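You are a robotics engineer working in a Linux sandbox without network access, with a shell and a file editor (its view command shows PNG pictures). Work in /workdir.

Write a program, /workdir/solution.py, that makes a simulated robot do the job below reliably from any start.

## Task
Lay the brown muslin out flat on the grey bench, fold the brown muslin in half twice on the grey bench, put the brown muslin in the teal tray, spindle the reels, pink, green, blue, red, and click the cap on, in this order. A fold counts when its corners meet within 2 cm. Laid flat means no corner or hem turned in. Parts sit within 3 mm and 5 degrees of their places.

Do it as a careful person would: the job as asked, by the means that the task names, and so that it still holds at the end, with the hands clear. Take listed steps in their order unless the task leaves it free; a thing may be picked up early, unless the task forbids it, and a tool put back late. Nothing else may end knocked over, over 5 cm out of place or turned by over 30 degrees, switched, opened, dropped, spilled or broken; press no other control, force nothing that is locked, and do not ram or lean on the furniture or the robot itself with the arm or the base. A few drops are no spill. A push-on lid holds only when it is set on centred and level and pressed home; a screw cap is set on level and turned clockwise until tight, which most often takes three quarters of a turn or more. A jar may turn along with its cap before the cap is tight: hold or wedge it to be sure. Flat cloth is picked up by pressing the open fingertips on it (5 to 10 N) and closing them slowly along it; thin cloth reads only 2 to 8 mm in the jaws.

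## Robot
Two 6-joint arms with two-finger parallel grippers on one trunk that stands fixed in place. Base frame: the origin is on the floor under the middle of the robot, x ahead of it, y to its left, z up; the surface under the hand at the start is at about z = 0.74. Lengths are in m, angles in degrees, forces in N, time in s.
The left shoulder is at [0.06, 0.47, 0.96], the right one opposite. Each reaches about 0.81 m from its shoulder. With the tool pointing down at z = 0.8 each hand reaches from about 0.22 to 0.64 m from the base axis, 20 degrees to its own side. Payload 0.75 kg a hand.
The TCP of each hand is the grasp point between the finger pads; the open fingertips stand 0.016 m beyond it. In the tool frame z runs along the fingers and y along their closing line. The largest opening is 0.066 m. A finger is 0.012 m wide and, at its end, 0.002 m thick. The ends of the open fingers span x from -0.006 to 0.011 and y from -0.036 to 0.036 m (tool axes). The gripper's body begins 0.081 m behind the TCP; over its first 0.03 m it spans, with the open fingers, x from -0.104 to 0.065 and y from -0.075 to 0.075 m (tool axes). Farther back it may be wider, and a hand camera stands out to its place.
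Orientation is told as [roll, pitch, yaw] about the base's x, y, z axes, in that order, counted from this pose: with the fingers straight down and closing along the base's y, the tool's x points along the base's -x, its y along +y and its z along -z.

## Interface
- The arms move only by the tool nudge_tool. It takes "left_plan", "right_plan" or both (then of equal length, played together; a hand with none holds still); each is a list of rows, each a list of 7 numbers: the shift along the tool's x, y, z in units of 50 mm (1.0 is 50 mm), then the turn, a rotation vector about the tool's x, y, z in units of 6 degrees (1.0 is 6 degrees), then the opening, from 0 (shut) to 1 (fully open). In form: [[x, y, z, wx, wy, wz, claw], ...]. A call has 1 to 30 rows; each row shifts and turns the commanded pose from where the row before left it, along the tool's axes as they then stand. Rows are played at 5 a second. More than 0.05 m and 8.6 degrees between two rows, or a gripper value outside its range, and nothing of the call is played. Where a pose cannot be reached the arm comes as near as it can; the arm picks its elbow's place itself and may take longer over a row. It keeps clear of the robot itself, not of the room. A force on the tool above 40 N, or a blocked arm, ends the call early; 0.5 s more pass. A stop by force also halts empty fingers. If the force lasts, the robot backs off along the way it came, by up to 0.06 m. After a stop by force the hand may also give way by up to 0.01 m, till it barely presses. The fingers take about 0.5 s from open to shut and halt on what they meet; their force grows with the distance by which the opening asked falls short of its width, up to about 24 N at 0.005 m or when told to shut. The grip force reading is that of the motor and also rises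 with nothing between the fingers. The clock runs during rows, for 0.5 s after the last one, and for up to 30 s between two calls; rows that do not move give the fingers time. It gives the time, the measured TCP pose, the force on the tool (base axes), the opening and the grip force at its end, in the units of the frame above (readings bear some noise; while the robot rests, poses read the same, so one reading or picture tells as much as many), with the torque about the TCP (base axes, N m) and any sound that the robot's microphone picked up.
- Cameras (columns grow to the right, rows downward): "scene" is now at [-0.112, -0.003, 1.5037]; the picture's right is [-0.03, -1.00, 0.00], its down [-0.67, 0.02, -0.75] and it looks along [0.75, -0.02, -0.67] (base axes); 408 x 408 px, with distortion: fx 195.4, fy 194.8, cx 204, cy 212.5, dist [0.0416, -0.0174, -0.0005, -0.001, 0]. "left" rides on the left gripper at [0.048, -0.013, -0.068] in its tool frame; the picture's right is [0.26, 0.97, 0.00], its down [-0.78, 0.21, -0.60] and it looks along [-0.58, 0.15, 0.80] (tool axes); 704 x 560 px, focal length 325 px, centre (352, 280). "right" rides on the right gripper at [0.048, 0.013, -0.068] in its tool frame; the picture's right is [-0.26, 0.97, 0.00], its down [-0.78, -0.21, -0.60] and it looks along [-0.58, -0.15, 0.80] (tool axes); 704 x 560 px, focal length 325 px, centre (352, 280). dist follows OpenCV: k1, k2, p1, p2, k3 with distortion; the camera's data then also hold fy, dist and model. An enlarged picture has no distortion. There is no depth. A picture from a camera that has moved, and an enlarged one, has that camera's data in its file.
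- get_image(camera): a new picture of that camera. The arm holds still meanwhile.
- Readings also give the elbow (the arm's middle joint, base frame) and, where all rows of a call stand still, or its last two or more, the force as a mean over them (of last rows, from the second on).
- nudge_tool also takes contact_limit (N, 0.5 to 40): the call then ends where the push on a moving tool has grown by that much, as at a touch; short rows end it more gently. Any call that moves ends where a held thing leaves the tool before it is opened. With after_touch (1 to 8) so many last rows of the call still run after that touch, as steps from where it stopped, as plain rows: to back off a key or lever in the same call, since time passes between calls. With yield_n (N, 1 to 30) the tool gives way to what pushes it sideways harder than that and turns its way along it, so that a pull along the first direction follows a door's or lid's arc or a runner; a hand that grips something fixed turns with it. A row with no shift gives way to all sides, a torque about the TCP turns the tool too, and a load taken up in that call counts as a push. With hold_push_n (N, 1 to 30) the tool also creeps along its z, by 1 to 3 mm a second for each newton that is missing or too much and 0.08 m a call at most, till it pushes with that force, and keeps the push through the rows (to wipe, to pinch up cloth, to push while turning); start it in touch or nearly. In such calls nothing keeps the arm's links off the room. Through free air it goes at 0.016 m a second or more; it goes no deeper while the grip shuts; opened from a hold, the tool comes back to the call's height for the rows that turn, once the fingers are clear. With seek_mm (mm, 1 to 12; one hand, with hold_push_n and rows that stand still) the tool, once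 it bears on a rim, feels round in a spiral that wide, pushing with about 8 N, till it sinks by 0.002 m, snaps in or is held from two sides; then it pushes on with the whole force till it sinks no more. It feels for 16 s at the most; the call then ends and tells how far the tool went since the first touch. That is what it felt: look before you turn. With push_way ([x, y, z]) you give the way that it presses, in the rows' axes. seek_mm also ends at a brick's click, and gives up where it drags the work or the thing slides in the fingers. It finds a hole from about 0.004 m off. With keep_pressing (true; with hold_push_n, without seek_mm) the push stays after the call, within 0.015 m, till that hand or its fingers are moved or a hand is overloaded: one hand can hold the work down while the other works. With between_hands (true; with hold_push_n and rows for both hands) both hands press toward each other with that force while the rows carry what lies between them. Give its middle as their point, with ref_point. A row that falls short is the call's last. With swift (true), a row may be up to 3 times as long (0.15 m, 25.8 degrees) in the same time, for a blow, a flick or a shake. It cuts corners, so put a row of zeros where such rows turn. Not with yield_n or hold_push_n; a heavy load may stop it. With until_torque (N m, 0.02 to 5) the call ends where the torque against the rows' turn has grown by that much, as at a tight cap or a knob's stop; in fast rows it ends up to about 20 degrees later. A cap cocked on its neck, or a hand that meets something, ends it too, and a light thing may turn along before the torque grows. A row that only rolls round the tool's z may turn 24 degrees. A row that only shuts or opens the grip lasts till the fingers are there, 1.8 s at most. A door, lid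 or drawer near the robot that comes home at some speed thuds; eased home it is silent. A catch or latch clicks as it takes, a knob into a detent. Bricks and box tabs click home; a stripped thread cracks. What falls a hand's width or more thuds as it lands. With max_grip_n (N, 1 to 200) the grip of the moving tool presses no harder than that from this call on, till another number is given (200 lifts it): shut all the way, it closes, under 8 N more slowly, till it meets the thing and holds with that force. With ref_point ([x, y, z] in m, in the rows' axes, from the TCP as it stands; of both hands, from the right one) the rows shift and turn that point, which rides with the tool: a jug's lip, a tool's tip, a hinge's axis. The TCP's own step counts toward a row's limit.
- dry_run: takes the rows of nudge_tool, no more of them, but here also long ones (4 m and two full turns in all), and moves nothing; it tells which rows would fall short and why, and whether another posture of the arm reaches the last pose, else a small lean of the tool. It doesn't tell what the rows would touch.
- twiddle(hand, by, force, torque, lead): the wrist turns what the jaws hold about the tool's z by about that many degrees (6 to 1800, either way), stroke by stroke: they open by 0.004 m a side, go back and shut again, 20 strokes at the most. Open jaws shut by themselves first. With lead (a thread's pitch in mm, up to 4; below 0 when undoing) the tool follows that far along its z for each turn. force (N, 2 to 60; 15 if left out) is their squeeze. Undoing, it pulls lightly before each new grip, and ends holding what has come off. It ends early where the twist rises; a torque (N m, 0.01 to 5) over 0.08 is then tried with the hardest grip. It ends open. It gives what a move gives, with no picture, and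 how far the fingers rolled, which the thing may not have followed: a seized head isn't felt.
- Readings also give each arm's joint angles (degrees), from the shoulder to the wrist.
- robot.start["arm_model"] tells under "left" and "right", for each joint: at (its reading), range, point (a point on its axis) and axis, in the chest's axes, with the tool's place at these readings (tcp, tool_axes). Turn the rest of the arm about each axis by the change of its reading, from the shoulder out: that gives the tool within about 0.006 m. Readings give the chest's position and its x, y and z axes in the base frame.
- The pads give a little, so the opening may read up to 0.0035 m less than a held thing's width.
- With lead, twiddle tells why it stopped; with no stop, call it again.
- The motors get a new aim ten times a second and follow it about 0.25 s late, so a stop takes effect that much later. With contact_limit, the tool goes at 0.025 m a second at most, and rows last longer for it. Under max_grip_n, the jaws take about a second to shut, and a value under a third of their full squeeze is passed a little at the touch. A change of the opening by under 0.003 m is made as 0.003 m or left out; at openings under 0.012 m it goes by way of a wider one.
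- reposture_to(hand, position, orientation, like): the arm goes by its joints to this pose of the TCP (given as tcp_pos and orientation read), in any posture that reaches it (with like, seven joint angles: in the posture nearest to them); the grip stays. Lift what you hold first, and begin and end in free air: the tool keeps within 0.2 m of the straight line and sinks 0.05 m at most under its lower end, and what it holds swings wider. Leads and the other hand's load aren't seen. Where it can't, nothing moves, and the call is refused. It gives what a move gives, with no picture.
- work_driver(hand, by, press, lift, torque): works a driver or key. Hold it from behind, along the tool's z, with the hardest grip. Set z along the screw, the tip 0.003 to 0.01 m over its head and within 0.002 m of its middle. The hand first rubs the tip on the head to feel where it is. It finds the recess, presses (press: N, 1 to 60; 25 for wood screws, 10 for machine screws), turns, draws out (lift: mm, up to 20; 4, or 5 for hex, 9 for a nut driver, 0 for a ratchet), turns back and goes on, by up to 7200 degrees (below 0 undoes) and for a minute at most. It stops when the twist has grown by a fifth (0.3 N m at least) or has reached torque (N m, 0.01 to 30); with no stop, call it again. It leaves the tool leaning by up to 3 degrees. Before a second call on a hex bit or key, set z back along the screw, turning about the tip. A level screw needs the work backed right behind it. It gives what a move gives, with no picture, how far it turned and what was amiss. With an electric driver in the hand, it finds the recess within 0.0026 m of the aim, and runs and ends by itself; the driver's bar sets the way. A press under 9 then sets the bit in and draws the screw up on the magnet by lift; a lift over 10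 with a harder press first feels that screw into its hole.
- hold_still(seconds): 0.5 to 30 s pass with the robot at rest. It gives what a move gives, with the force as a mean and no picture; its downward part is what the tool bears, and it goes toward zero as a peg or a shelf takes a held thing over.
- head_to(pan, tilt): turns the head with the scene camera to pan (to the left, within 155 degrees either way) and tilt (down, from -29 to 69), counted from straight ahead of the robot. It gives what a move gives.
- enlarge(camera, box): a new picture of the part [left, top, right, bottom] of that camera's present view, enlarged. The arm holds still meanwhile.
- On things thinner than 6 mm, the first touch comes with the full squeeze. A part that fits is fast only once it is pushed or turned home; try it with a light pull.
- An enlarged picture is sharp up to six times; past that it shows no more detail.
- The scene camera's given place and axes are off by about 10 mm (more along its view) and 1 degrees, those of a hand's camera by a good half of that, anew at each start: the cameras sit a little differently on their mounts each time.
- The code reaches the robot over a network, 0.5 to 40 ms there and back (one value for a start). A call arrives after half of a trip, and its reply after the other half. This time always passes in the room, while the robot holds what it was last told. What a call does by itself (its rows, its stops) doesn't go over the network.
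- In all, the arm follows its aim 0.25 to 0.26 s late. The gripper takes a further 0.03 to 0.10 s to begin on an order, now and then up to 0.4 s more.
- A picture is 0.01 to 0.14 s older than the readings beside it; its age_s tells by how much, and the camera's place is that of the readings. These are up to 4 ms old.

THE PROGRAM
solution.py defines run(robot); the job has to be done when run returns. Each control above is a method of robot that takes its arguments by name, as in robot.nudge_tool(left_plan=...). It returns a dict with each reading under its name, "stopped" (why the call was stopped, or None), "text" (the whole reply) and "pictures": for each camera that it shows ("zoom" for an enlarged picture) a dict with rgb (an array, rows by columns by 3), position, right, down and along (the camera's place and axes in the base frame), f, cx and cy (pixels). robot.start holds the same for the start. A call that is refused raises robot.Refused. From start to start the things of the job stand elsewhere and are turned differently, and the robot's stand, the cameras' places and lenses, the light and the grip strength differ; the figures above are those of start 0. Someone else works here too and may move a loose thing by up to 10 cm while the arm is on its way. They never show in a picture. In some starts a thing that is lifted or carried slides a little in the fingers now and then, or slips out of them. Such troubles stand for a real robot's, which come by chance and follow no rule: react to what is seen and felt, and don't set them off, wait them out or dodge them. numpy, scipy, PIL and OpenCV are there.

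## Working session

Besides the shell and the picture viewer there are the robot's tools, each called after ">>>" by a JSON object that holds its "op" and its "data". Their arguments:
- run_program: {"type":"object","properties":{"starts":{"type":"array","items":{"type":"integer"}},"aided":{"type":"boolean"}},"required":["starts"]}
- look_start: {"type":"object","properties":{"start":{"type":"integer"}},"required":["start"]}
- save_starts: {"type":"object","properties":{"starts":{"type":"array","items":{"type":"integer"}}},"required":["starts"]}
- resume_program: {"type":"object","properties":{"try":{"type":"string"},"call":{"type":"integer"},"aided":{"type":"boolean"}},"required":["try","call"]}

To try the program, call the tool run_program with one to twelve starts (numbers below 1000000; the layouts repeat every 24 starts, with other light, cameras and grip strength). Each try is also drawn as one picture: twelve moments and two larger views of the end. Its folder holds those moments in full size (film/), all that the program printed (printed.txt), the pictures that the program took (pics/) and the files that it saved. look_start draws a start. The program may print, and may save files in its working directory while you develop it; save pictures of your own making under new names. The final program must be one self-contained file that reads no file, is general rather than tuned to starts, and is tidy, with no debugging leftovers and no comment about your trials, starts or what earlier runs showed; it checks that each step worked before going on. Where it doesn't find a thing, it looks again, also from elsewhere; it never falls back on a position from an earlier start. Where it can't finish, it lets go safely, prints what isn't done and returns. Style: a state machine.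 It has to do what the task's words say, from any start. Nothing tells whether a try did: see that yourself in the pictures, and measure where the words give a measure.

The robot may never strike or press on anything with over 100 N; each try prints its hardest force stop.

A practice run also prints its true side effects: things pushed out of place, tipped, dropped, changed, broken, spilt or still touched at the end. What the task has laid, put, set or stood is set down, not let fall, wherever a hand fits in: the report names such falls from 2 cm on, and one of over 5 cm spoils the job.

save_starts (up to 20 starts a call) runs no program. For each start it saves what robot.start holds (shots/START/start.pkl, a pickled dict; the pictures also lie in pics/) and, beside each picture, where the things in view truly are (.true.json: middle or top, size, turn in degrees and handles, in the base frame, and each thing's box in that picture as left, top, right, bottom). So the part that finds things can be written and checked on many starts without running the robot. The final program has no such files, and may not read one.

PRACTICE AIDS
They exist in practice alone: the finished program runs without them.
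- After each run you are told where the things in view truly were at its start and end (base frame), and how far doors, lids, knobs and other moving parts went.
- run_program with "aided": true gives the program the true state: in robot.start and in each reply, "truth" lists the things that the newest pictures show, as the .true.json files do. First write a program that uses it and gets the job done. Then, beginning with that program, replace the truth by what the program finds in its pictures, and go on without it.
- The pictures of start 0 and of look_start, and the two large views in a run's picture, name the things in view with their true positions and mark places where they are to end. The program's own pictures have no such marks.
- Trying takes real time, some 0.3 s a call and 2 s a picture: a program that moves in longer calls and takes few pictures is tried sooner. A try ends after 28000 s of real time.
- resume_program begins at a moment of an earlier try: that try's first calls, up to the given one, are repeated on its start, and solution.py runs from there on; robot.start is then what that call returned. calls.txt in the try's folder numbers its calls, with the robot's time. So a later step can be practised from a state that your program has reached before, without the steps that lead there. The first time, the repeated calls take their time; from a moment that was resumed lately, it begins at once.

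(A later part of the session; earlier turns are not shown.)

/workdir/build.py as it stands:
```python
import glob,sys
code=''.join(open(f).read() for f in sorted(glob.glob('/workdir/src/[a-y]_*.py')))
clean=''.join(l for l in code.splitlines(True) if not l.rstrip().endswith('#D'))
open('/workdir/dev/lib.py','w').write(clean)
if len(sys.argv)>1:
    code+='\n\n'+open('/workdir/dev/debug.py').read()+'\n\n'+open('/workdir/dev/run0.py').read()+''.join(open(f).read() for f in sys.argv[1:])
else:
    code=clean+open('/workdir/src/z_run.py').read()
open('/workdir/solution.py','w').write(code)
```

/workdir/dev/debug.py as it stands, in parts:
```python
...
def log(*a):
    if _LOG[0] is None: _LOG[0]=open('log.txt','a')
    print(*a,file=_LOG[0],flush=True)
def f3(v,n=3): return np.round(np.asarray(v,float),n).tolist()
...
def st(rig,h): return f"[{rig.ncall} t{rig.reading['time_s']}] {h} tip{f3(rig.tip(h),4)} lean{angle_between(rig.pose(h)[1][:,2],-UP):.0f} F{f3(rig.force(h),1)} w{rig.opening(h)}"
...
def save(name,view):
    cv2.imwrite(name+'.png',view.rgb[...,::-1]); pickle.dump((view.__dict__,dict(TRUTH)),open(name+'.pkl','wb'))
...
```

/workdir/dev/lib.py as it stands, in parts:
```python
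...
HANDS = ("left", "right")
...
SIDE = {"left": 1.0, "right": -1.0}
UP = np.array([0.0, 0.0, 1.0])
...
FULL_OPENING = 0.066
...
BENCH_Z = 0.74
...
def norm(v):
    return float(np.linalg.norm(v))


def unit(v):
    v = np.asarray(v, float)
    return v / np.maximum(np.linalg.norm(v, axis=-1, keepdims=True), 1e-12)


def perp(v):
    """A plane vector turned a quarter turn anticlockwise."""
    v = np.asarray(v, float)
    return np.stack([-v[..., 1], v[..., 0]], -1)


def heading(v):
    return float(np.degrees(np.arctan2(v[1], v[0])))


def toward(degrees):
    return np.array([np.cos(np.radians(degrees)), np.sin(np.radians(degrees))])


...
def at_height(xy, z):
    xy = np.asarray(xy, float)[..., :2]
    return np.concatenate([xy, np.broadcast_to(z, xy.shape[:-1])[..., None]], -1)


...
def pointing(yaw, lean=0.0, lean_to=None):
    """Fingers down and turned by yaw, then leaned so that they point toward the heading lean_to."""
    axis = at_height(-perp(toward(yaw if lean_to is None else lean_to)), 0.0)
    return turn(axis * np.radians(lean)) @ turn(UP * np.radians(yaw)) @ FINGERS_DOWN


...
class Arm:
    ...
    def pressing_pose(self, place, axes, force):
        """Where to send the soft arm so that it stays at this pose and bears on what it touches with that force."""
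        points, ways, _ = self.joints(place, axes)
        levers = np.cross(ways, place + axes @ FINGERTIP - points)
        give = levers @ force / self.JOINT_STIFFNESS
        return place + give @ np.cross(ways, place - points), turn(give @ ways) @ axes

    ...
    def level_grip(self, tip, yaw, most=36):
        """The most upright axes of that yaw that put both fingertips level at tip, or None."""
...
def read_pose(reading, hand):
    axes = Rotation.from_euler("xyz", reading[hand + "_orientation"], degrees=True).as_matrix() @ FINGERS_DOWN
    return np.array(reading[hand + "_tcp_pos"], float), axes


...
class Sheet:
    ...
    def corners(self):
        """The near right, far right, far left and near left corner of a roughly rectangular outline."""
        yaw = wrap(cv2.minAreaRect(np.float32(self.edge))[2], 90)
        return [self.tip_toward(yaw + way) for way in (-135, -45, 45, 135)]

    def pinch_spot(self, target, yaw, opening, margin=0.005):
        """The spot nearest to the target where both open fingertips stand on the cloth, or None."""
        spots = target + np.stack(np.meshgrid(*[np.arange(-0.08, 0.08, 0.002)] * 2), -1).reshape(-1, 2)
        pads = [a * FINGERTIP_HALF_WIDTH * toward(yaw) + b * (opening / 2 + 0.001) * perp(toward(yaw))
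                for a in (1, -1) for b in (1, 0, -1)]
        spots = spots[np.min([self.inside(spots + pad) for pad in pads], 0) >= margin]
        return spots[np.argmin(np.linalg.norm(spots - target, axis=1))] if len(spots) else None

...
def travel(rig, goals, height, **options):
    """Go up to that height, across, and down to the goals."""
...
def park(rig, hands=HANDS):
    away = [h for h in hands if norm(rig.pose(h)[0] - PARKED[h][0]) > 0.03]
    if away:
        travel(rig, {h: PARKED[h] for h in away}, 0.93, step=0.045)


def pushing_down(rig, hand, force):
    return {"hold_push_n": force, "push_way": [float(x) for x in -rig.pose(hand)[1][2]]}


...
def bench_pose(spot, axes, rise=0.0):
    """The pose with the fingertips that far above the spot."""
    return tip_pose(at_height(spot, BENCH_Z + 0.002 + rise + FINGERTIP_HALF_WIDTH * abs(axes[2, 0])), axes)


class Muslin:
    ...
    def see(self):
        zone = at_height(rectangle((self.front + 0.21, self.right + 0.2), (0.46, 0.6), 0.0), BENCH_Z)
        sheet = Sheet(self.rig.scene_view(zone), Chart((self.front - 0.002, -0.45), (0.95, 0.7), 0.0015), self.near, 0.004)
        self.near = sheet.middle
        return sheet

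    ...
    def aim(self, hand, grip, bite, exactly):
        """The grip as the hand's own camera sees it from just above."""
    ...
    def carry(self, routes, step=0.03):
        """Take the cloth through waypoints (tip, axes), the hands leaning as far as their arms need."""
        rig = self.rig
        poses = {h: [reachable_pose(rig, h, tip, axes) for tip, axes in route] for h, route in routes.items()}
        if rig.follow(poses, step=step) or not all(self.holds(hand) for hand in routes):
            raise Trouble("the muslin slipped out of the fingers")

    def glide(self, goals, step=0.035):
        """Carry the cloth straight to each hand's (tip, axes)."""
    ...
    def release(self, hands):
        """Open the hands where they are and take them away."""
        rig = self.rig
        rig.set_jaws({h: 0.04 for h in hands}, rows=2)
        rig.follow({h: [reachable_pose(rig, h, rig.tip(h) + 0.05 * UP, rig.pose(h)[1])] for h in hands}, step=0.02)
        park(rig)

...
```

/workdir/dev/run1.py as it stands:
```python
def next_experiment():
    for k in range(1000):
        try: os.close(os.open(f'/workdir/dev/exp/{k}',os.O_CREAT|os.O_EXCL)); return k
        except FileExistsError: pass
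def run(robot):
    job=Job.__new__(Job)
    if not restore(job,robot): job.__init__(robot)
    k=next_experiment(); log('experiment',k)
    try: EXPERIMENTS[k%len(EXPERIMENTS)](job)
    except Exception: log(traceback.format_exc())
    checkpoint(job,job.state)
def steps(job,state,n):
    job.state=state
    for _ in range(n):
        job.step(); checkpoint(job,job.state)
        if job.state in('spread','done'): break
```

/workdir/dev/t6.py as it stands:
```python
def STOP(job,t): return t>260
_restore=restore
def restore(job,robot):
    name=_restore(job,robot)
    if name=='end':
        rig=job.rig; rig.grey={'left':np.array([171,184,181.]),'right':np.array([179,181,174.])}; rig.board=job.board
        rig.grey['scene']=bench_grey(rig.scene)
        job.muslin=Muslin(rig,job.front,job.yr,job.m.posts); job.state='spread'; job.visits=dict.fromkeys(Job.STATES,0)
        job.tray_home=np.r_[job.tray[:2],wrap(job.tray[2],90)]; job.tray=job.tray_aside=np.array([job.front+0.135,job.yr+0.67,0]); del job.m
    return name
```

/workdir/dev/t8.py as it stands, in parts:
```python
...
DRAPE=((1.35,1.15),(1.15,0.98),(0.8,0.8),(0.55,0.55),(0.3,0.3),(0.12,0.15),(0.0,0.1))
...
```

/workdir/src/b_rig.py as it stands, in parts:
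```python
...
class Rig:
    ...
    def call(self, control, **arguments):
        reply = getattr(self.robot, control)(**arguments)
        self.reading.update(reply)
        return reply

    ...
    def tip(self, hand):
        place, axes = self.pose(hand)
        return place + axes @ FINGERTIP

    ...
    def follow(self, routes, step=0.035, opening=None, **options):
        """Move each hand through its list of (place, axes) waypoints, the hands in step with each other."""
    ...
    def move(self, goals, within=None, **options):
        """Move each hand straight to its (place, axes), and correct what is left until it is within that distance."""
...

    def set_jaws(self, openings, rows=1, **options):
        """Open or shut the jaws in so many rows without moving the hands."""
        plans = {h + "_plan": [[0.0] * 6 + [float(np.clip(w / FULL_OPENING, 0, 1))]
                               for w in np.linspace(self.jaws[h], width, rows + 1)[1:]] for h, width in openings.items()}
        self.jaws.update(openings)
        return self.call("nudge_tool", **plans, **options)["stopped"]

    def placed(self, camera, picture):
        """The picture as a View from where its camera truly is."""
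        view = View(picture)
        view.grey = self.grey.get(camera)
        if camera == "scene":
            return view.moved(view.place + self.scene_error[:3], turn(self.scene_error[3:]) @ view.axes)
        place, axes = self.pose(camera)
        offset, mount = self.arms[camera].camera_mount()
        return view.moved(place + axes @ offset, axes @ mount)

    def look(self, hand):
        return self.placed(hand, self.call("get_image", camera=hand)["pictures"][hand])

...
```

>>> {"op": "resume_program", "data": {"try": "014_start14", "call": 136, "aided": true}}

```text
start 14: the program ran to its end; ended at 369 s after 99 calls; force stops 0; side effects: ck tray was pushed out of place; picture: runs/030_start14/film.png
truly, at the start (base frame, m): brown muslin middle [0.536, 0.073, 0.763], its own corners [[0.502, 0.062, 0.741], [0.557, -0.037, 0.756], [0.5, 0.121, 0.789], [0.489, 0.205, 0.746]], 18% lying open; grey bench top [0.68, 0.035, 0.74], turned -90.0 degrees; tray top [0.434, 0.324, 0.745], turned -90.0 degrees; pink lace reel middle [0.422, -0.282, 0.76], turned -176.0 degrees; green lace reel middle [0.311, -0.159, 0.756], turned -144.0 degrees; blue lace reel middle [0.392, -0.385, 0.756], turned -86.0 degrees; red lace reel middle [0.314, -0.298, 0.758], turned -81.0 degrees; wooden end cap middle [0.47, -0.183, 0.757], turned -60.0 degrees; small project board middle [0.47, -0.27, 0.744], turned -90.0 degrees; reel spindle middle [0.56, -0.245, 0.805], turned -90.0 degrees; teal tray middle [0.434, 0.324, 0.755], turned -90.0 degrees
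truly, at the end (base frame, m): brown muslin middle [0.376, 0.009, 0.747], its own corners [[0.423, 0.101, 0.741], [0.476, 0.053, 0.741], [0.533, 0.027, 0.741], [0.285, 0.137, 0.741]], 36% lying open; grey bench top [0.68, 0.035, 0.74], turned -90.0 degrees; tray top [0.418, 0.573, 0.745], turned -89.0 degrees; pink lace reel middle [0.422, -0.282, 0.76], turned -176.0 degrees; green lace reel middle [0.311, -0.159, 0.756], turned -144.0 degrees; blue lace reel middle [0.392, -0.385, 0.756], turned -86.0 degrees; red lace reel middle [0.314, -0.298, 0.758], turned -81.0 degrees; wooden end cap middle [0.47, -0.183, 0.757], turned -60.0 degrees; teal tray middle [0.418, 0.573, 0.755], turned -89.0 degrees; small project board middle [0.47, -0.27, 0.744], turned -90.0 degrees; reel spindle middle [0.56, -0.245, 0.805], turned -90.0 degrees; yellow t-shirt middle [0.643, 0.549, 0.772], its own corners (two of the hem, then the upper outer ends) [[0.564, 0.545, 0.741], [0.636, 0.553, 0.741], [0.692, 0.451, 0.741], [0.588, 0.626, 0.741]], the middle of its top edge [0.727, 0.527, 0.745], 20% lying open
```

```bash
cd /workdir && cd runs/030_start14 && cat log.txt; ../../m 4 380 $(ls -tr [sp]*.png)
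```

```text
restore /workdir/runs/015_start14/ck_0136_end.pkl 0.0002
experiment 0
s137 share 0.98 (0.297,-0.090 a84 c2.0 b4.3) (0.646,-0.088 a95 c0.6 b0.8) (0.633,0.266 a91 c0.6 b2.0) (0.294,0.252 a85 c2.5 b3.9)
     true [[0.302, -0.092, 0.741], [0.651, -0.092, 0.741], [0.637, 0.265, 0.741], [0.292, 0.254, 0.752]] open 0.96 top 0.752
left [0.464, 0.247] -90 0.0
right [0.471, -0.077] 90 0.0
  pressed False [0.464, 0.247] yaw -90 [146 t233.5] left tip[0.4641, 0.2461, 0.744] lean1 F[-1.1, 1.1, 10.4] w0.0321
   STOP 148 stopped in row 3 (left hand): the held thing left the tool; the commanded pose is now the measured one
  shut [148 t238.6] left tip[0.461, 0.2474, 0.7493] lean0 F[-0.5, -0.2, -0.6] w0.0
  pressed False [0.464, 0.247] yaw -90 [155 t244.8] left tip[0.4622, 0.2478, 0.744] lean1 F[-1.5, -0.3, 11.0] w0.0318
  shut [157 t254.1] left tip[0.4583, 0.2517, 0.7478] lean3 F[-1.1, -0.2, -2.1] w0.0021
  pressed False [0.471, -0.077] yaw 90 [165 t260.6] right tip[0.4715, -0.0758, 0.7429] lean0 F[-0.4, -1.7, 6.2] w0.0316
  shut [167 t269.2] right tip[0.4696, -0.0766, 0.7432] lean0 F[3.3, 4.2, -2.4] w0.0021
s169 share 0.65 (0.482,-0.092 a99 c1.1 b3.6) (0.660,-0.125 a109 c8.6 b0.9) (0.663,0.344 a71 c6.9 b11.3) (0.469,0.268 a93 c1.9 b0.6)
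     true [[0.466, -0.093, 0.766], [0.491, -0.09, 0.764], [0.473, 0.261, 0.763], [0.447, 0.26, 0.765]] open 0.1 top 0.939
s173 share 0.33 (0.328,-0.054 a85 c0.7 b5.5) (0.497,-0.051 a77 c1.9 b4.8) (0.494,0.265 a70 c6.5 b7.2) (0.330,0.247 a90 c1.0 b6.1)
     true [[0.491, -0.089, 0.745], [0.494, -0.094, 0.748], [0.495, 0.263, 0.741], [0.489, 0.266, 0.741]] open 0.49 top 0.759
s177 share 0.49 (0.321,-0.090 a87 c0.8 b4.1) (0.495,-0.092 a91 c0.9 b0.5) (0.492,0.267 a88 c0.7 b5.4) (0.322,0.260 a87 c0.7 b6.1)
     true [[0.492, -0.089, 0.745], [0.495, -0.094, 0.748], [0.495, 0.263, 0.741], [0.488, 0.266, 0.741]] open 0.5 top 0.753
== checkpoint 177 folded 285.7
left [0.476, 0.087] 0.8855021793237134 0.0
right [0.34, 0.085] 0.8855021793237134 29.999999999999993
  pressed False [0.476, 0.087] yaw 1 [182 t293.0] left tip[0.4751, 0.088, 0.7436] lean0 F[-0.4, 0.7, 11.9] w0.0322
  shut [184 t302.6] left tip[0.4697, 0.0918, 0.7444] lean2 F[2.4, -3.5, -2.5] w0.0
  pressed False [0.476, 0.087] yaw 1 [193 t310.6] left tip[0.4768, 0.0855, 0.7438] lean0 F[-0.2, 1.0, 9.2] w0.0315
  shut [195 t314.6] left tip[0.474, 0.091, 0.7456] lean1 F[3.2, -2.7, -1.3] w0.0
  pressed False [0.476, 0.087] yaw 1 [204 t322.3] left tip[0.4764, 0.0864, 0.7436] lean0 F[1.6, -1.0, 11.3] w0.0319
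  shut [206 t326.2] left tip[0.4741, 0.0889, 0.7448] lean1 F[4.3, -4.3, -2.7] w0.0019
  pressed False [0.34, 0.085] yaw 1 [214 t332.9] right tip[0.3367, 0.086, 0.747] lean33 F[1.9, 5.7, 9.9] w0.032
   STOP 215 stopped in row 5 (right hand): the held thing left the tool; the commanded pose is now the measured one
  shut [217 t337.9] right tip[0.3448, 0.0858, 0.7659] lean36 F[2.4, 5.6, -3.1] w0.0
  pressed False [0.34, 0.085] yaw 1 [223 t343.8] right tip[0.3393, 0.0873, 0.7471] lean34 F[2.4, 5.5, 11.9] w0.0322
  shut [225 t352.8] right tip[0.3416, 0.0796, 0.7499] lean34 F[1.8, 3.1, -2.5] w0.002
s227 share 0.11 (0.238,0.015 a10 c4.1 b73.4) (0.389,0.044 a109 c4.2 b1.7) (0.451,0.150 a123 c2.8 b3.0) (0.313,0.156 a97 c3.9 b5.8)
     true [[0.441, 0.035, 0.742], [0.459, 0.046, 0.741], [0.485, 0.114, 0.766], [0.384, 0.137, 0.741]] open 0.13 top 0.933
s231 share 0.25 (0.302,-0.018 a82 c6.0 b0.6) (0.514,-0.002 a165 c5.8 b0.7) (0.512,0.027 a137 c3.8 b2.0) (0.280,0.135 a43 c3.8 b2.2)
     true [[0.424, 0.1, 0.741], [0.476, 0.055, 0.741], [0.533, 0.03, 0.741], [0.285, 0.137, 0.741]] open 0.33 top 0.787
s235 share 0.34 (0.315,-0.074 a122 c1.6 b4.7) (0.487,-0.120 a92 c0.6 b0.8) (0.530,0.026 a100 c4.6 b0.8) (0.280,0.138 a40 c4.4 b4.3)
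     true [[0.424, 0.102, 0.741], [0.477, 0.054, 0.741], [0.534, 0.028, 0.741], [0.286, 0.138, 0.741]] open 0.36 top 0.772
== checkpoint 235 spread 368.8
```

View /workdir/view/a.png

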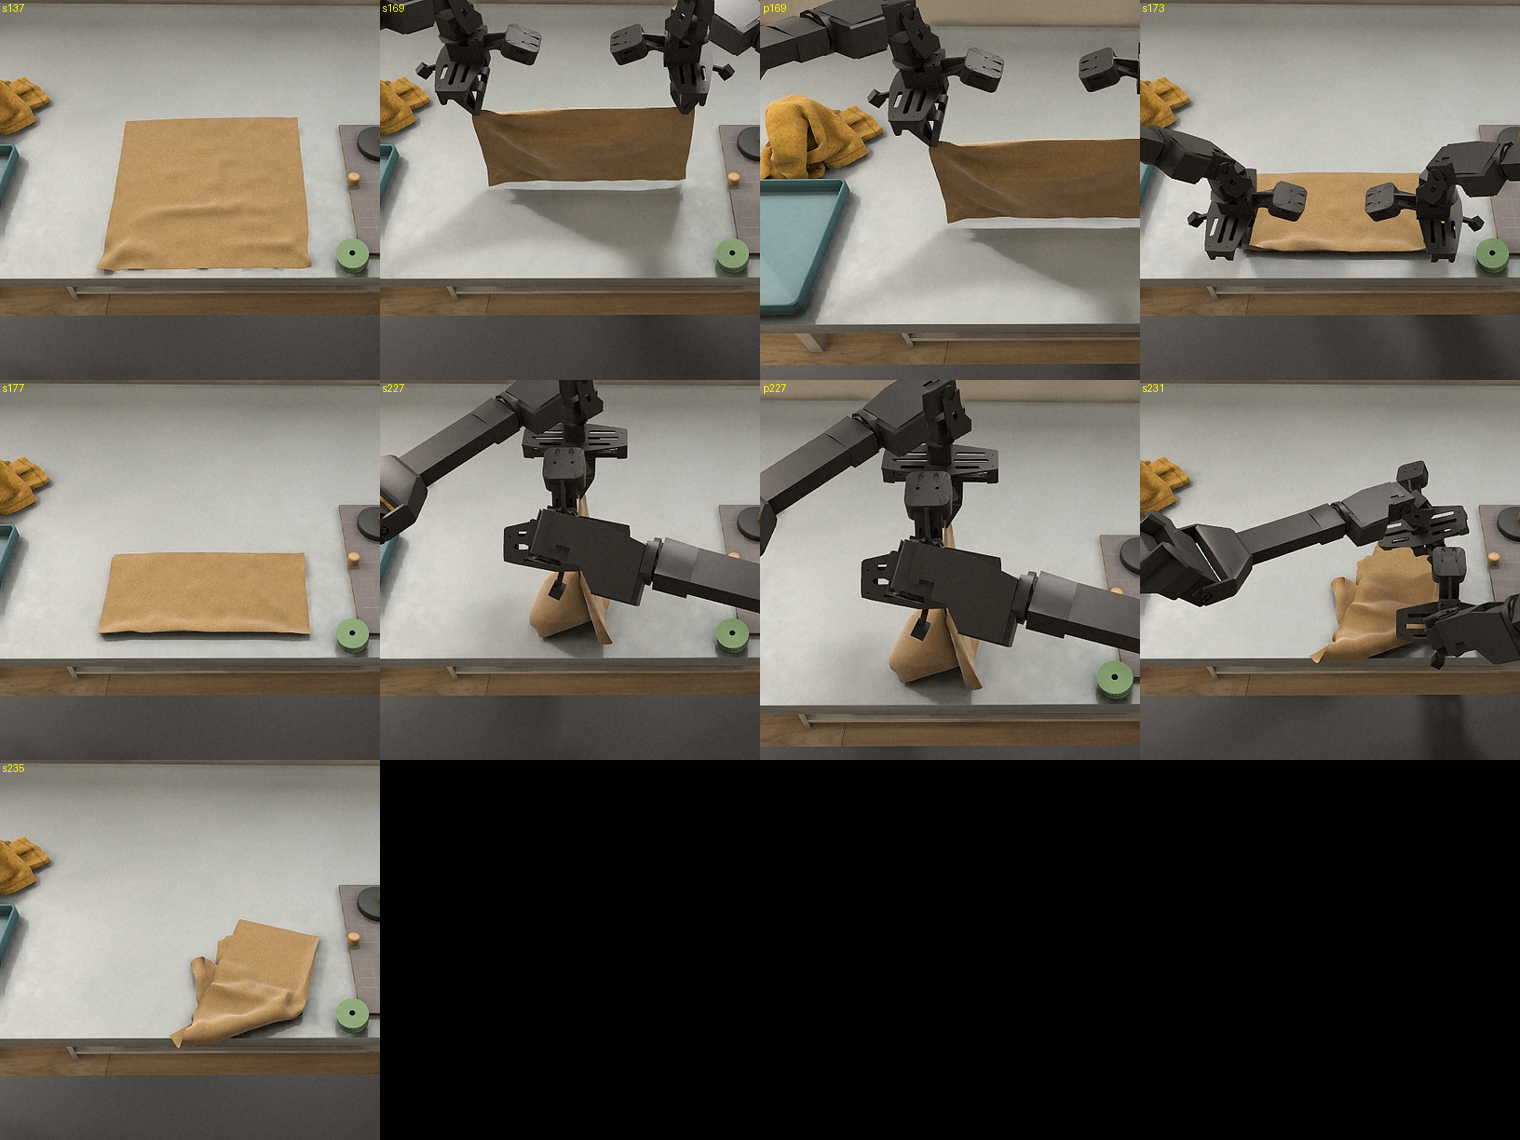

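```bash
cd /workdir && python - <<'E'
s=open('src/b_rig.py').read()
old=s[s.index('    def set_jaws('):s.index('    def placed(')]
new='''    def set_jaws(self, openings, rows=1, shift=(0.0, 0.0, 0.0), **options):
        """Open or shut the jaws in so many rows, while the hands stand still or move by that shift."""
        plans = {}
        for hand, width in openings.items():
            place, axes = self.aim[hand]
            step = [float(x) for x in axes.T @ shift / rows / 0.05]
            plans[hand + "_plan"] = [step + [0.0] * 3 + [float(np.clip(w / FULL_OPENING, 0, 1))]
                                     for w in np.linspace(self.jaws[hand], width, rows + 1)[1:]]
            self.aim[hand], self.jaws[hand] = (place + shift, axes), width
        return self.call("nudge_tool", **plans, **options)["stopped"]

'''
s=s.replace(old,new); open('src/b_rig.py','w').write(s)
E
cat > dev/t9.py <<'E'
exec(open('/workdir/dev/t8.py').read())
def grab(rig,hand,spot,axes,opening,press,shift=(0,0),rows=8,lift=0.02):
    down=bench_pose(spot,axes); shift=at_height(np.array(shift,float),0.0)
    rig.move({hand:bench_pose(spot,axes,0.015)},within=0.002,opening={hand:opening})
    rig.follow({hand:[down,rig.arms[hand].pressing_pose(*down,-0.7*press*UP)]},step=0.008,pressing=True)
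    rig.set_jaws({hand:opening},rows=2,**pushing_down(rig,hand,press)); a=st(rig,hand); n=0
    while rig.set_jaws({hand:0.0},rows=max(1,round(rows*rig.jaws[hand]/opening)),shift=shift*rig.jaws[hand]/opening,**pushing_down(rig,hand,press)) and n<4:
        n+=1; log('    stopped at',rig.opening(hand)); rig.jaws[hand]=rig.opening(hand); rig.aim[hand]=read_pose(rig.reading,hand)
    b=st(rig,hand)
    rig.follow({hand:[bench_pose(spot+shift[:2],axes),bench_pose(spot+shift[:2],axes,lift)]},step=0.012)
    log(' grab',f3(spot),opening,press,'\n     ',a,'\n     ',b,'\n     ',st(rig,hand)); save(f'g{rig.ncall:03d}',rig.look(hand))
def pinches(job):
    m,rig=job.muslin,job.rig; k=0
    for rep in range(3):
      for opening,press,rows in ((0.032,7,8),(0.048,7,12),(0.022,7,6),(0.04,4,10),(0.04,11,10),(0.04,7,24)):
        sh=m.see(); nr,fr,fl,nl=[t.corner for t in sh.corners()]
        hand,a,b=(('left',fl,nl),('right',nr,fr),('left',nl,nr))[k%3]
        t=(0.3,0.5,0.7,0.4,0.6,0.5)[k//3]; t=t*0.7 if k%3 else t
        way=unit(b-a); yaw=heading(perp(way)); spot=sh.pinch_spot(a+t*(b-a),yaw,opening,0.006); k+=1
        axes=rig.arms[hand].level_grip(at_height(spot,BENCH_Z),yaw)
        if axes is None: log('no reach'); continue
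        travel(rig,{hand:bench_pose(spot,axes,0.03)},0.85,opening={hand:opening},step=0.045)
        grab(rig,hand,spot,axes,opening,press,rows=rows)
        rig.set_jaws({hand:0.04}); park(rig)
      k+=0
def scoopfold(depth,moving,press=7):
  def go(job):
    m,rig=job.muslin,job.rig; nr,fr,fl,nl=[t.corner for t in m.see().corners()]
    p={'left':(fr+fl)/2,'right':(nr+nl)/2}; across=unit(p['left']-p['right']); w=depth+0.012
    axes={h:pointing(heading(across)-SIDE[h]*90,25) for h in HANDS}
    spots={h:p[h]-SIDE[h]*across*(depth-w/2) for h in HANDS}
    travel(rig,{h:bench_pose(spots[h],axes[h],0.05) for h in HANDS},0.88,opening={h:w for h in HANDS},step=0.045)
    for h in HANDS:
        save(f'g{rig.ncall:03d}',rig.look(h)); grab(rig,h,spots[h],axes[h],w,press,-SIDE[h]*across*w/2*moving,rows=10,lift=0.015)
    span=norm(rig.tip('left')-rig.tip('right'))+0.003; mid=(rig.tip('left')+rig.tip('right'))[:2]/2; L=0.165
    m.glide({h:(at_height(mid+SIDE[h]*span/2*across,BENCH_Z+0.2),axes[h]) for h in HANDS},step=0.02); m.see()
    end,way=np.array([m.front+0.13,m.right+0.02]),toward(-90)
    routes={h:[(at_height(end+SIDE[h]*span/2*across-back*L*way,BENCH_Z+up*L),axes[h]) for back,up in DRAPE] for h in HANDS}
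    m.glide({h:r[0] for h,r in routes.items()},step=0.025); m.carry({h:r[1:] for h,r in routes.items()},step=0.015)
    m.release(HANDS); m.see()
  return go
EXPERIMENTS=[scoopfold(0.026,1),scoopfold(0.034,0.5),pinches]
E
python build.py dev/t9.py; rm -f dev/exp/*
```

```text
(no output)
```

>>> {"op": "resume_program", "data": {"try": "030_start14", "call": 177, "aided": true}}

```text
start 14: the program ran to its end; ended at 327 s after 32 calls; force stops 0; side effects: ck tray was pushed out of place; picture: runs/031_start14/film.png
truly, at the start (base frame, m): brown muslin middle [0.536, 0.073, 0.763], its own corners [[0.502, 0.062, 0.741], [0.557, -0.037, 0.756], [0.5, 0.121, 0.789], [0.489, 0.205, 0.746]], 18% lying open; grey bench top [0.68, 0.035, 0.74], turned -90.0 degrees; tray top [0.434, 0.324, 0.745], turned -90.0 degrees; pink lace reel middle [0.422, -0.282, 0.76], turned -176.0 degrees; green lace reel middle [0.311, -0.159, 0.756], turned -144.0 degrees; blue lace reel middle [0.392, -0.385, 0.756], turned -86.0 degrees; red lace reel middle [0.314, -0.298, 0.758], turned -81.0 degrees; wooden end cap middle [0.47, -0.183, 0.757], turned -60.0 degrees; small project board middle [0.47, -0.27, 0.744], turned -90.0 degrees; reel spindle middle [0.56, -0.245, 0.805], turned -90.0 degrees; teal tray middle [0.434, 0.324, 0.755], turned -90.0 degrees
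truly, at the end (base frame, m): brown muslin middle [0.385, -0.005, 0.746], its own corners [[0.294, 0.075, 0.744], [0.508, -0.031, 0.741], [0.525, 0.072, 0.741], [0.442, 0.113, 0.75]], 38% lying open; grey bench top [0.68, 0.035, 0.74], turned -90.0 degrees; tray top [0.418, 0.573, 0.745], turned -89.0 degrees; pink lace reel middle [0.422, -0.282, 0.76], turned -176.0 degrees; green lace reel middle [0.311, -0.159, 0.756], turned -144.0 degrees; blue lace reel middle [0.392, -0.385, 0.756], turned -86.0 degrees; red lace reel middle [0.314, -0.298, 0.758], turned -81.0 degrees; wooden end cap middle [0.47, -0.183, 0.757], turned -60.0 degrees; teal tray middle [0.418, 0.573, 0.755], turned -89.0 degrees; small project board middle [0.47, -0.27, 0.744], turned -90.0 degrees; reel spindle middle [0.56, -0.245, 0.805], turned -90.0 degrees; yellow t-shirt middle [0.643, 0.549, 0.772], its own corners (two of the hem, then the upper outer ends) [[0.564, 0.545, 0.741], [0.636, 0.553, 0.741], [0.692, 0.451, 0.741], [0.588, 0.626, 0.741]], the middle of its top edge [0.727, 0.527, 0.745], 20% lying open
```

>>> {"op": "resume_program", "data": {"try": "030_start14", "call": 177, "aided": true}}

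```text
start 14: the program ran to its end; ended at 322 s after 24 calls; force stops 0; side effects: ck tray was pushed out of place; picture: runs/032_start14/film.png
truly, at the start (base frame, m): brown muslin middle [0.536, 0.073, 0.763], its own corners [[0.502, 0.062, 0.741], [0.557, -0.037, 0.756], [0.5, 0.121, 0.789], [0.489, 0.205, 0.746]], 18% lying open; grey bench top [0.68, 0.035, 0.74], turned -90.0 degrees; tray top [0.434, 0.324, 0.745], turned -90.0 degrees; pink lace reel middle [0.422, -0.282, 0.76], turned -176.0 degrees; green lace reel middle [0.311, -0.159, 0.756], turned -144.0 degrees; blue lace reel middle [0.392, -0.385, 0.756], turned -86.0 degrees; red lace reel middle [0.314, -0.298, 0.758], turned -81.0 degrees; wooden end cap middle [0.47, -0.183, 0.757], turned -60.0 degrees; small project board middle [0.47, -0.27, 0.744], turned -90.0 degrees; reel spindle middle [0.56, -0.245, 0.805], turned -90.0 degrees; teal tray middle [0.434, 0.324, 0.755], turned -90.0 degrees
truly, at the end (base frame, m): brown muslin middle [0.429, -0.027, 0.747], its own corners [[0.515, 0.02, 0.741], [0.516, -0.022, 0.741], [0.522, 0.068, 0.741], [0.499, 0.055, 0.74]], 29% lying open; grey bench top [0.68, 0.035, 0.74], turned -90.0 degrees; tray top [0.418, 0.573, 0.745], turned -89.0 degrees; pink lace reel middle [0.422, -0.282, 0.76], turned -176.0 degrees; green lace reel middle [0.311, -0.159, 0.756], turned -144.0 degrees; blue lace reel middle [0.392, -0.385, 0.756], turned -86.0 degrees; red lace reel middle [0.314, -0.298, 0.758], turned -81.0 degrees; wooden end cap middle [0.47, -0.183, 0.757], turned -60.0 degrees; teal tray middle [0.418, 0.573, 0.755], turned -89.0 degrees; small project board middle [0.47, -0.27, 0.744], turned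 -90.0 degrees; reel spindle middle [0.56, -0.245, 0.805], turned -90.0 degrees; yellow t-shirt middle [0.643, 0.549, 0.772], its own corners (two of the hem, then the upper outer ends) [[0.564, 0.545, 0.741], [0.636, 0.553, 0.741], [0.692, 0.451, 0.741], [0.588, 0.626, 0.741]], the middle of its top edge [0.727, 0.527, 0.745], 20% lying open
```

>>> {"op": "resume_program", "data": {"try": "014_start14", "call": 136, "aided": true}}

```text
start 14: the program ran to its end; ended at 597 s after 209 calls; force stops 0; side effects: ck tray was pushed out of place; picture: runs/033_start14/film.png
truly, at the start (base frame, m): brown muslin middle [0.536, 0.073, 0.763], its own corners [[0.502, 0.062, 0.741], [0.557, -0.037, 0.756], [0.5, 0.121, 0.789], [0.489, 0.205, 0.746]], 18% lying open; grey bench top [0.68, 0.035, 0.74], turned -90.0 degrees; tray top [0.434, 0.324, 0.745], turned -90.0 degrees; pink lace reel middle [0.422, -0.282, 0.76], turned -176.0 degrees; green lace reel middle [0.311, -0.159, 0.756], turned -144.0 degrees; blue lace reel middle [0.392, -0.385, 0.756], turned -86.0 degrees; red lace reel middle [0.314, -0.298, 0.758], turned -81.0 degrees; wooden end cap middle [0.47, -0.183, 0.757], turned -60.0 degrees; small project board middle [0.47, -0.27, 0.744], turned -90.0 degrees; reel spindle middle [0.56, -0.245, 0.805], turned -90.0 degrees; teal tray middle [0.434, 0.324, 0.755], turned -90.0 degrees
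truly, at the end (base frame, m): brown muslin middle [0.402, 0.07, 0.737], its own corners [[0.273, -0.084, 0.685], [0.559, -0.115, 0.741], [0.574, 0.241, 0.741], [0.261, 0.223, 0.689]], 83% lying open; grey bench top [0.68, 0.035, 0.74], turned -90.0 degrees; tray top [0.418, 0.573, 0.745], turned -89.0 degrees; pink lace reel middle [0.422, -0.282, 0.76], turned -176.0 degrees; green lace reel middle [0.311, -0.159, 0.756], turned -144.0 degrees; blue lace reel middle [0.392, -0.385, 0.756], turned -86.0 degrees; red lace reel middle [0.314, -0.298, 0.758], turned -81.0 degrees; wooden end cap middle [0.47, -0.183, 0.757], turned -60.0 degrees; teal tray middle [0.418, 0.573, 0.755], turned -89.0 degrees; small project board middle [0.47, -0.27, 0.744], turned -90.0 degrees; reel spindle middle [0.56, -0.245, 0.805], turned -90.0 degrees; yellow t-shirt middle [0.643, 0.549, 0.772], its own corners (two of the hem, then the upper outer ends) [[0.564, 0.545, 0.741], [0.636, 0.553, 0.741], [0.692, 0.451, 0.741], [0.588, 0.626, 0.741]], the middle of its top edge [0.727, 0.527, 0.745], 20% lying open
```

```bash
cd /workdir && for r in 031 032; do echo "#### $r"; cat runs/${r}_start14/log.txt; done; grep -v '^s[0-9]\|true' runs/033_start14/log.txt; cd runs; ../m 6 300 $(ls -tr 031*/[sg]*.png | tail -n +2) $(ls -tr 032*/[sg]*.png| tail -n +2)
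```

```text
#### 031
restore /workdir/runs/030_start14/ck_0177_folded.pkl 0.0003
experiment 0
s178 share 0.49 (0.322,-0.091 a88 c1.6 b4.0) (0.496,-0.092 a91 c1.1 b0.6) (0.492,0.267 a87 c0.7 b5.5) (0.323,0.259 a88 c1.0 b5.5)
     true [[0.492, -0.089, 0.745], [0.495, -0.094, 0.748], [0.495, 0.263, 0.741], [0.488, 0.266, 0.741]] open 0.5 top 0.753
 grab [0.487, 0.087] 0.038 7 
      [187 t296.9] left tip[0.4887, 0.0912, 0.746] lean24 F[-1.6, 1.6, 8.8] w0.0373 
      [188 t299.4] left tip[0.4787, 0.0923, 0.746] lean25 F[5.6, -2.6, 7.5] w0.002 
      [189 t300.7] left tip[0.4712, 0.09, 0.7518] lean25 F[4.4, -2.6, -3.2] w0.002
 grab [0.329, 0.085] 0.038 7 
      [198 t307.2] right tip[0.331, 0.0832, 0.7463] lean25 F[-1.2, -1.5, 8.2] w0.0371 
      [199 t309.8] right tip[0.3423, 0.086, 0.7464] lean25 F[-4.4, -4.1, 9.2] w0.0019 
      [200 t311.1] right tip[0.3449, 0.0826, 0.747] lean24 F[0.6, 1.4, -1.3] w0.0019
s203 share 0.29 (0.284,0.014 a89 c0.8 b5.4) (0.696,0.133 a106 c7.0 b5.3) (0.708,0.151 a35 c6.7 b3.4) (0.333,0.212 a36 c7.2 b37.2)
     true [[0.33, 0.027, 0.741], [0.498, 0.05, 0.795], [0.484, 0.158, 0.781], [0.421, 0.13, 0.741]] open 0.2 top 0.945
s209 share 0.35 (0.280,-0.042 a139 c0.5 b0.4) (0.491,-0.116 a102 c2.5 b0.8) (0.524,0.074 a89 c0.6 b2.6) (0.280,0.080 a69 c0.7 b1.7)
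     true [[0.295, 0.076, 0.744], [0.509, -0.03, 0.741], [0.526, 0.073, 0.741], [0.443, 0.114, 0.75]] open 0.38 top 0.768
== checkpoint 209 spread 327.3
#### 032
restore /workdir/runs/030_start14/ck_0177_folded.pkl 0.0003
experiment 1
s178 share 0.49 (0.321,-0.091 a86 c1.0 b4.6) (0.496,-0.092 a91 c1.1 b0.6) (0.493,0.267 a87 c0.6 b5.7) (0.322,0.259 a88 c1.1 b5.4)
     true [[0.492, -0.089, 0.745], [0.495, -0.094, 0.748], [0.495, 0.263, 0.741], [0.488, 0.266, 0.741]] open 0.5 top 0.753
 grab [0.483, 0.087] 0.046 7 
      [183 t294.0] left tip[0.4816, 0.0875, 0.7453] lean24 F[-0.2, -0.6, 11.4] w0.046 
      [184 t296.5] left tip[0.4717, 0.0888, 0.7457] lean24 F[4.8, -2.5, 8.5] w0.0053 
      [185 t298.3] left tip[0.4684, 0.0885, 0.7521] lean24 F[5.5, -3.4, -2.5] w0.002
 grab [0.333, 0.084] 0.046 7 
      [190 t302.0] right tip[0.3327, 0.0839, 0.7463] lean25 F[0.0, 1.7, 11.6] w0.0459 
      [191 t304.5] right tip[0.3445, 0.0791, 0.7463] lean24 F[-1.0, -3.1, 9.8] w0.0057 
      [192 t305.8] right tip[0.3434, 0.078, 0.7474] lean24 F[2.2, 0.9, -2.5] w0.0016
s195 share 0.08 (0.694,0.205 a357 c1.3 b54.9) (0.686,0.123 a97 c9.5 b5.6) (0.703,0.148 a46 c5.9 b10.9) (0.185,0.072 a4 c3.7 b189.5)
     true [[0.487, 0.018, 0.795], [0.507, 0.013, 0.816], [0.51, 0.117, 0.802], [0.496, 0.099, 0.797]] open 0.13 top 0.952
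s201 share 0.28 (0.341,-0.105 a90 c1.0 b3.5) (0.522,-0.114 a94 c3.2 b2.5) (0.520,0.070 a96 c0.7 b1.9) (0.348,0.092 a87 c1.5 b6.4)
     true [[0.516, 0.021, 0.741], [0.517, -0.021, 0.741], [0.523, 0.069, 0.741], [0.5, 0.056, 0.74]] open 0.29 top 0.777
== checkpoint 201 spread 322.3
restore /workdir/runs/015_start14/ck_0136_end.pkl 0.0002
experiment 2
 grab [0.532, 0.247] 0.032 7 
      [145 t233.0] left tip[0.5333, 0.2464, 0.7443] lean1 F[-0.3, 0.4, 7.4] w0.0319 
      [146 t236.7] left tip[0.5344, 0.2462, 0.7439] lean1 F[-1.7, -0.1, 7.7] w0.0019 
      [147 t238.1] left tip[0.531, 0.2483, 0.7523] lean0 F[3.3, -2.2, -1.8] w0.0019
 grab [0.375, -0.078] 0.048 7 
      [156 t252.0] right tip[0.3748, -0.0785, 0.7434] lean0 F[-0.4, -0.2, 11.3] w0.0475 
      [157 t261.1] right tip[0.371, -0.0775, 0.7437] lean0 F[-2.1, -1.7, 8.4] w0.0021 
      [158 t262.5] right tip[0.3686, -0.0829, 0.7506] lean2 F[0.4, 1.0, -2.7] w0.0021
 grab [0.307, 0.183] 0.022 7 
      [170 t277.0] left tip[0.3081, 0.1827, 0.7436] lean0 F[-3.0, 2.7, 17.2] w0.0222 
      [171 t279.5] left tip[0.3089, 0.182, 0.7436] lean1 F[-0.8, 3.1, 10.7] w0.0 
      [172 t280.8] left tip[0.3064, 0.1852, 0.7535] lean1 F[0.3, 0.1, -2.9] w0.0
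 grab [0.458, 0.244] 0.04 4 
      [180 t292.3] left tip[0.4584, 0.2437, 0.7438] lean0 F[1.4, -0.8, 7.5] w0.04 
      [181 t301.0] left tip[0.4558, 0.2451, 0.7439] lean1 F[-0.9, 0.4, 4.7] w0.002 
      [182 t302.4] left tip[0.4527, 0.247, 0.7519] lean2 F[2.6, -0.2, -2.0] w0.002
 grab [0.416, -0.079] 0.04 11 
      [190 t315.7] right tip[0.4161, -0.0799, 0.7431] lean0 F[0.3, -1.1, 14.2] w0.0401 
      [191 t324.2] right tip[0.4145, -0.081, 0.7433] lean1 F[-0.5, -1.3, 12.2] w0.0022 
      [192 t325.7] right tip[0.4101, -0.0848, 0.7477] lean2 F[0.3, 0.1, -2.6] w0.0021
 grab [0.305, 0.136] 0.04 7 
      [200 t337.6] left tip[0.3034, 0.1362, 0.7435] lean0 F[1.4, -2.1, 5.5] w0.0398 
      [201 t346.5] left tip[0.3033, 0.1367, 0.7436] lean0 F[0.5, -1.4, 9.7] w0.0018 
      [202 t347.8] left tip[0.3006, 0.1408, 0.7552] lean2 F[0.5, -1.4, -2.2] w0.0018
 grab [0.378, 0.239] 0.032 7 
      [214 t362.5] left tip[0.38, 0.2368, 0.7439] lean1 F[-1.4, 1.9, 7.3] w0.0319 
      [215 t365.1] left tip[0.3814, 0.2359, 0.744] lean1 F[-1.1, 1.1, 7.1] w0.0016 
      [216 t366.4] left tip[0.3797, 0.2375, 0.7568] lean1 F[2.6, -2.0, -3.3] w0.0016
 grab [0.439, -0.074] 0.048 7 
      [228 t382.2] right tip[0.4394, -0.0737, 0.7432] lean1 F[-1.7, -1.1, 2.9] w0.0481 
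      [229 t390.1] right tip[0.4397, -0.0705, 0.7429] lean1 F[-2.8, -2.2, 6.7] w0.0023 
      [230 t391.4] right tip[0.4385, -0.0741, 0.7508] lean0 F[4.5, 5.6, -3.0] w0.0023
   STOP 239 stopped in row 4 (left hand): the held thing left the tool; the commanded pose is now the measured one
    stopped at 0.0064
 grab [0.29, 0.094] 0.022 7 
      [238 t403.1] left tip[0.2892, 0.0936, 0.7431] lean0 F[2.1, -1.7, 9.5] w0.0217 
      [240 t407.0] left tip[0.289, 0.0925, 0.7433] lean1 F[-1.3, 2.4, 8.7] w0.0 
      [241 t408.2] left tip[0.2876, 0.0964, 0.7458] lean1 F[1.4, -1.2, -2.3] w0.0
 grab [0.488, 0.249] 0.04 4 
      [249 t420.4] left tip[0.4884, 0.2496, 0.744] lean0 F[-0.4, 0.8, 8.4] w0.04 
      [250 t424.0] left tip[0.4868, 0.2495, 0.7439] lean0 F[-0.6, 0.2, 7.6] w0.002 
      [251 t425.3] left tip[0.4804, 0.2524, 0.7487] lean2 F[-0.6, -0.4, -2.3] w0.002
 grab [0.367, -0.074] 0.04 11 
      [259 t438.8] right tip[0.3687, -0.0739, 0.7435] lean0 F[-0.4, 0.5, 13.1] w0.0403 
      [260 t447.1] right tip[0.3664, -0.0751, 0.7434] lean0 F[-1.5, -1.3, 12.8] w0.0047 
      [261 t448.4] right tip[0.3647, -0.0781, 0.7525] lean1 F[0.4, 2.5, -2.1] w0.0019
 grab [0.291, 0.153] 0.04 7 
      [269 t460.6] left tip[0.2897, 0.1542, 0.7436] lean1 F[0.3, 0.3, 5.1] w0.0396 
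      [270 t472.2] left tip[0.2896, 0.1546, 0.7436] lean0 F[0.5, 0.0, 8.4] w0.0019 
      [271 t473.5] left tip[0.288, 0.1574, 0.7567] lean1 F[2.0, -2.3, -3.0] w0.0019
 grab [0.406, 0.239] 0.032 7 
      [279 t484.9] left tip[0.4034, 0.2396, 0.7441] lean0 F[1.2, -1.2, 8.3] w0.032 
      [280 t489.2] left tip[0.4023, 0.2406, 0.744] lean1 F[-1.3, 0.2, 7.7] w0.0019 
      [281 t490.5] left tip[0.3997, 0.2432, 0.7557] lean2 F[0.2, -0.7, -2.2] w0.0019
 grab [0.41, -0.075] 0.048 7 
      [292 t505.6] right tip[0.4099, -0.0748, 0.7433] lean0 F[0.2, -0.3, 10.6] w0.0479 
      [293 t510.9] right tip[0.4117, -0.0755, 0.7433] lean0 F[1.4, 1.2, 8.6] w0.0019 
      [294 t512.2] right tip[0.4066, -0.081, 0.7492] lean2 F[0.3, -0.2, -2.6] w0.0019
 grab [0.29, 0.107] 0.022 7 
      [302 t524.1] left tip[0.2895, 0.108, 0.7431] lean0 F[0.5, -0.4, 8.1] w0.022 
      [303 t526.1] left tip[0.2888, 0.1087, 0.7431] lean0 F[-0.3, 0.5, 9.0] w0.0 
      [304 t527.4] left tip[0.2868, 0.112, 0.7525] lean1 F[1.0, -2.1, -1.9] w0.0
 grab [0.432, 0.24] 0.04 4 
      [313 t539.8] left tip[0.4303, 0.2412, 0.7441] lean0 F[-2.0, 1.3, 7.5] w0.0399 
      [314 t543.8] left tip[0.4296, 0.241, 0.744] lean1 F[-1.1, 1.0, 6.0] w0.0019 
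      [315 t545.1] left tip[0.4247, 0.2438, 0.7522] lean2 F[0.1, 0.2, -2.9] w0.0019
 grab [0.383, -0.08] 0.04 11 
      [327 t561.6] right tip[0.3826, -0.0801, 0.7435] lean0 F[-2.5, -3.9, 11.3] w0.0397 
      [328 t566.3] right tip[0.3847, -0.0786, 0.7435] lean0 F[0.9, -0.1, 13.9] w0.0023 
      [329 t567.6] right tip[0.3811, -0.0822, 0.75] lean1 F[0.5, 0.1, -1.8] w0.0022
 grab [0.29, 0.115] 0.04 7 
      [340 t581.8] left tip[0.291, 0.1136, 0.7431] lean0 F[-0.6, 0.5, 9.6] w0.0401 
      [341 t591.3] left tip[0.2913, 0.1135, 0.743] lean0 F[-0.9, 1.5, 7.5] w0.0016 
      [342 t592.6] left tip[0.2902, 0.1157, 0.7549] lean1 F[1.6, -2.8, -2.2] w0.0016
== checkpoint 345 spread 596.9
```

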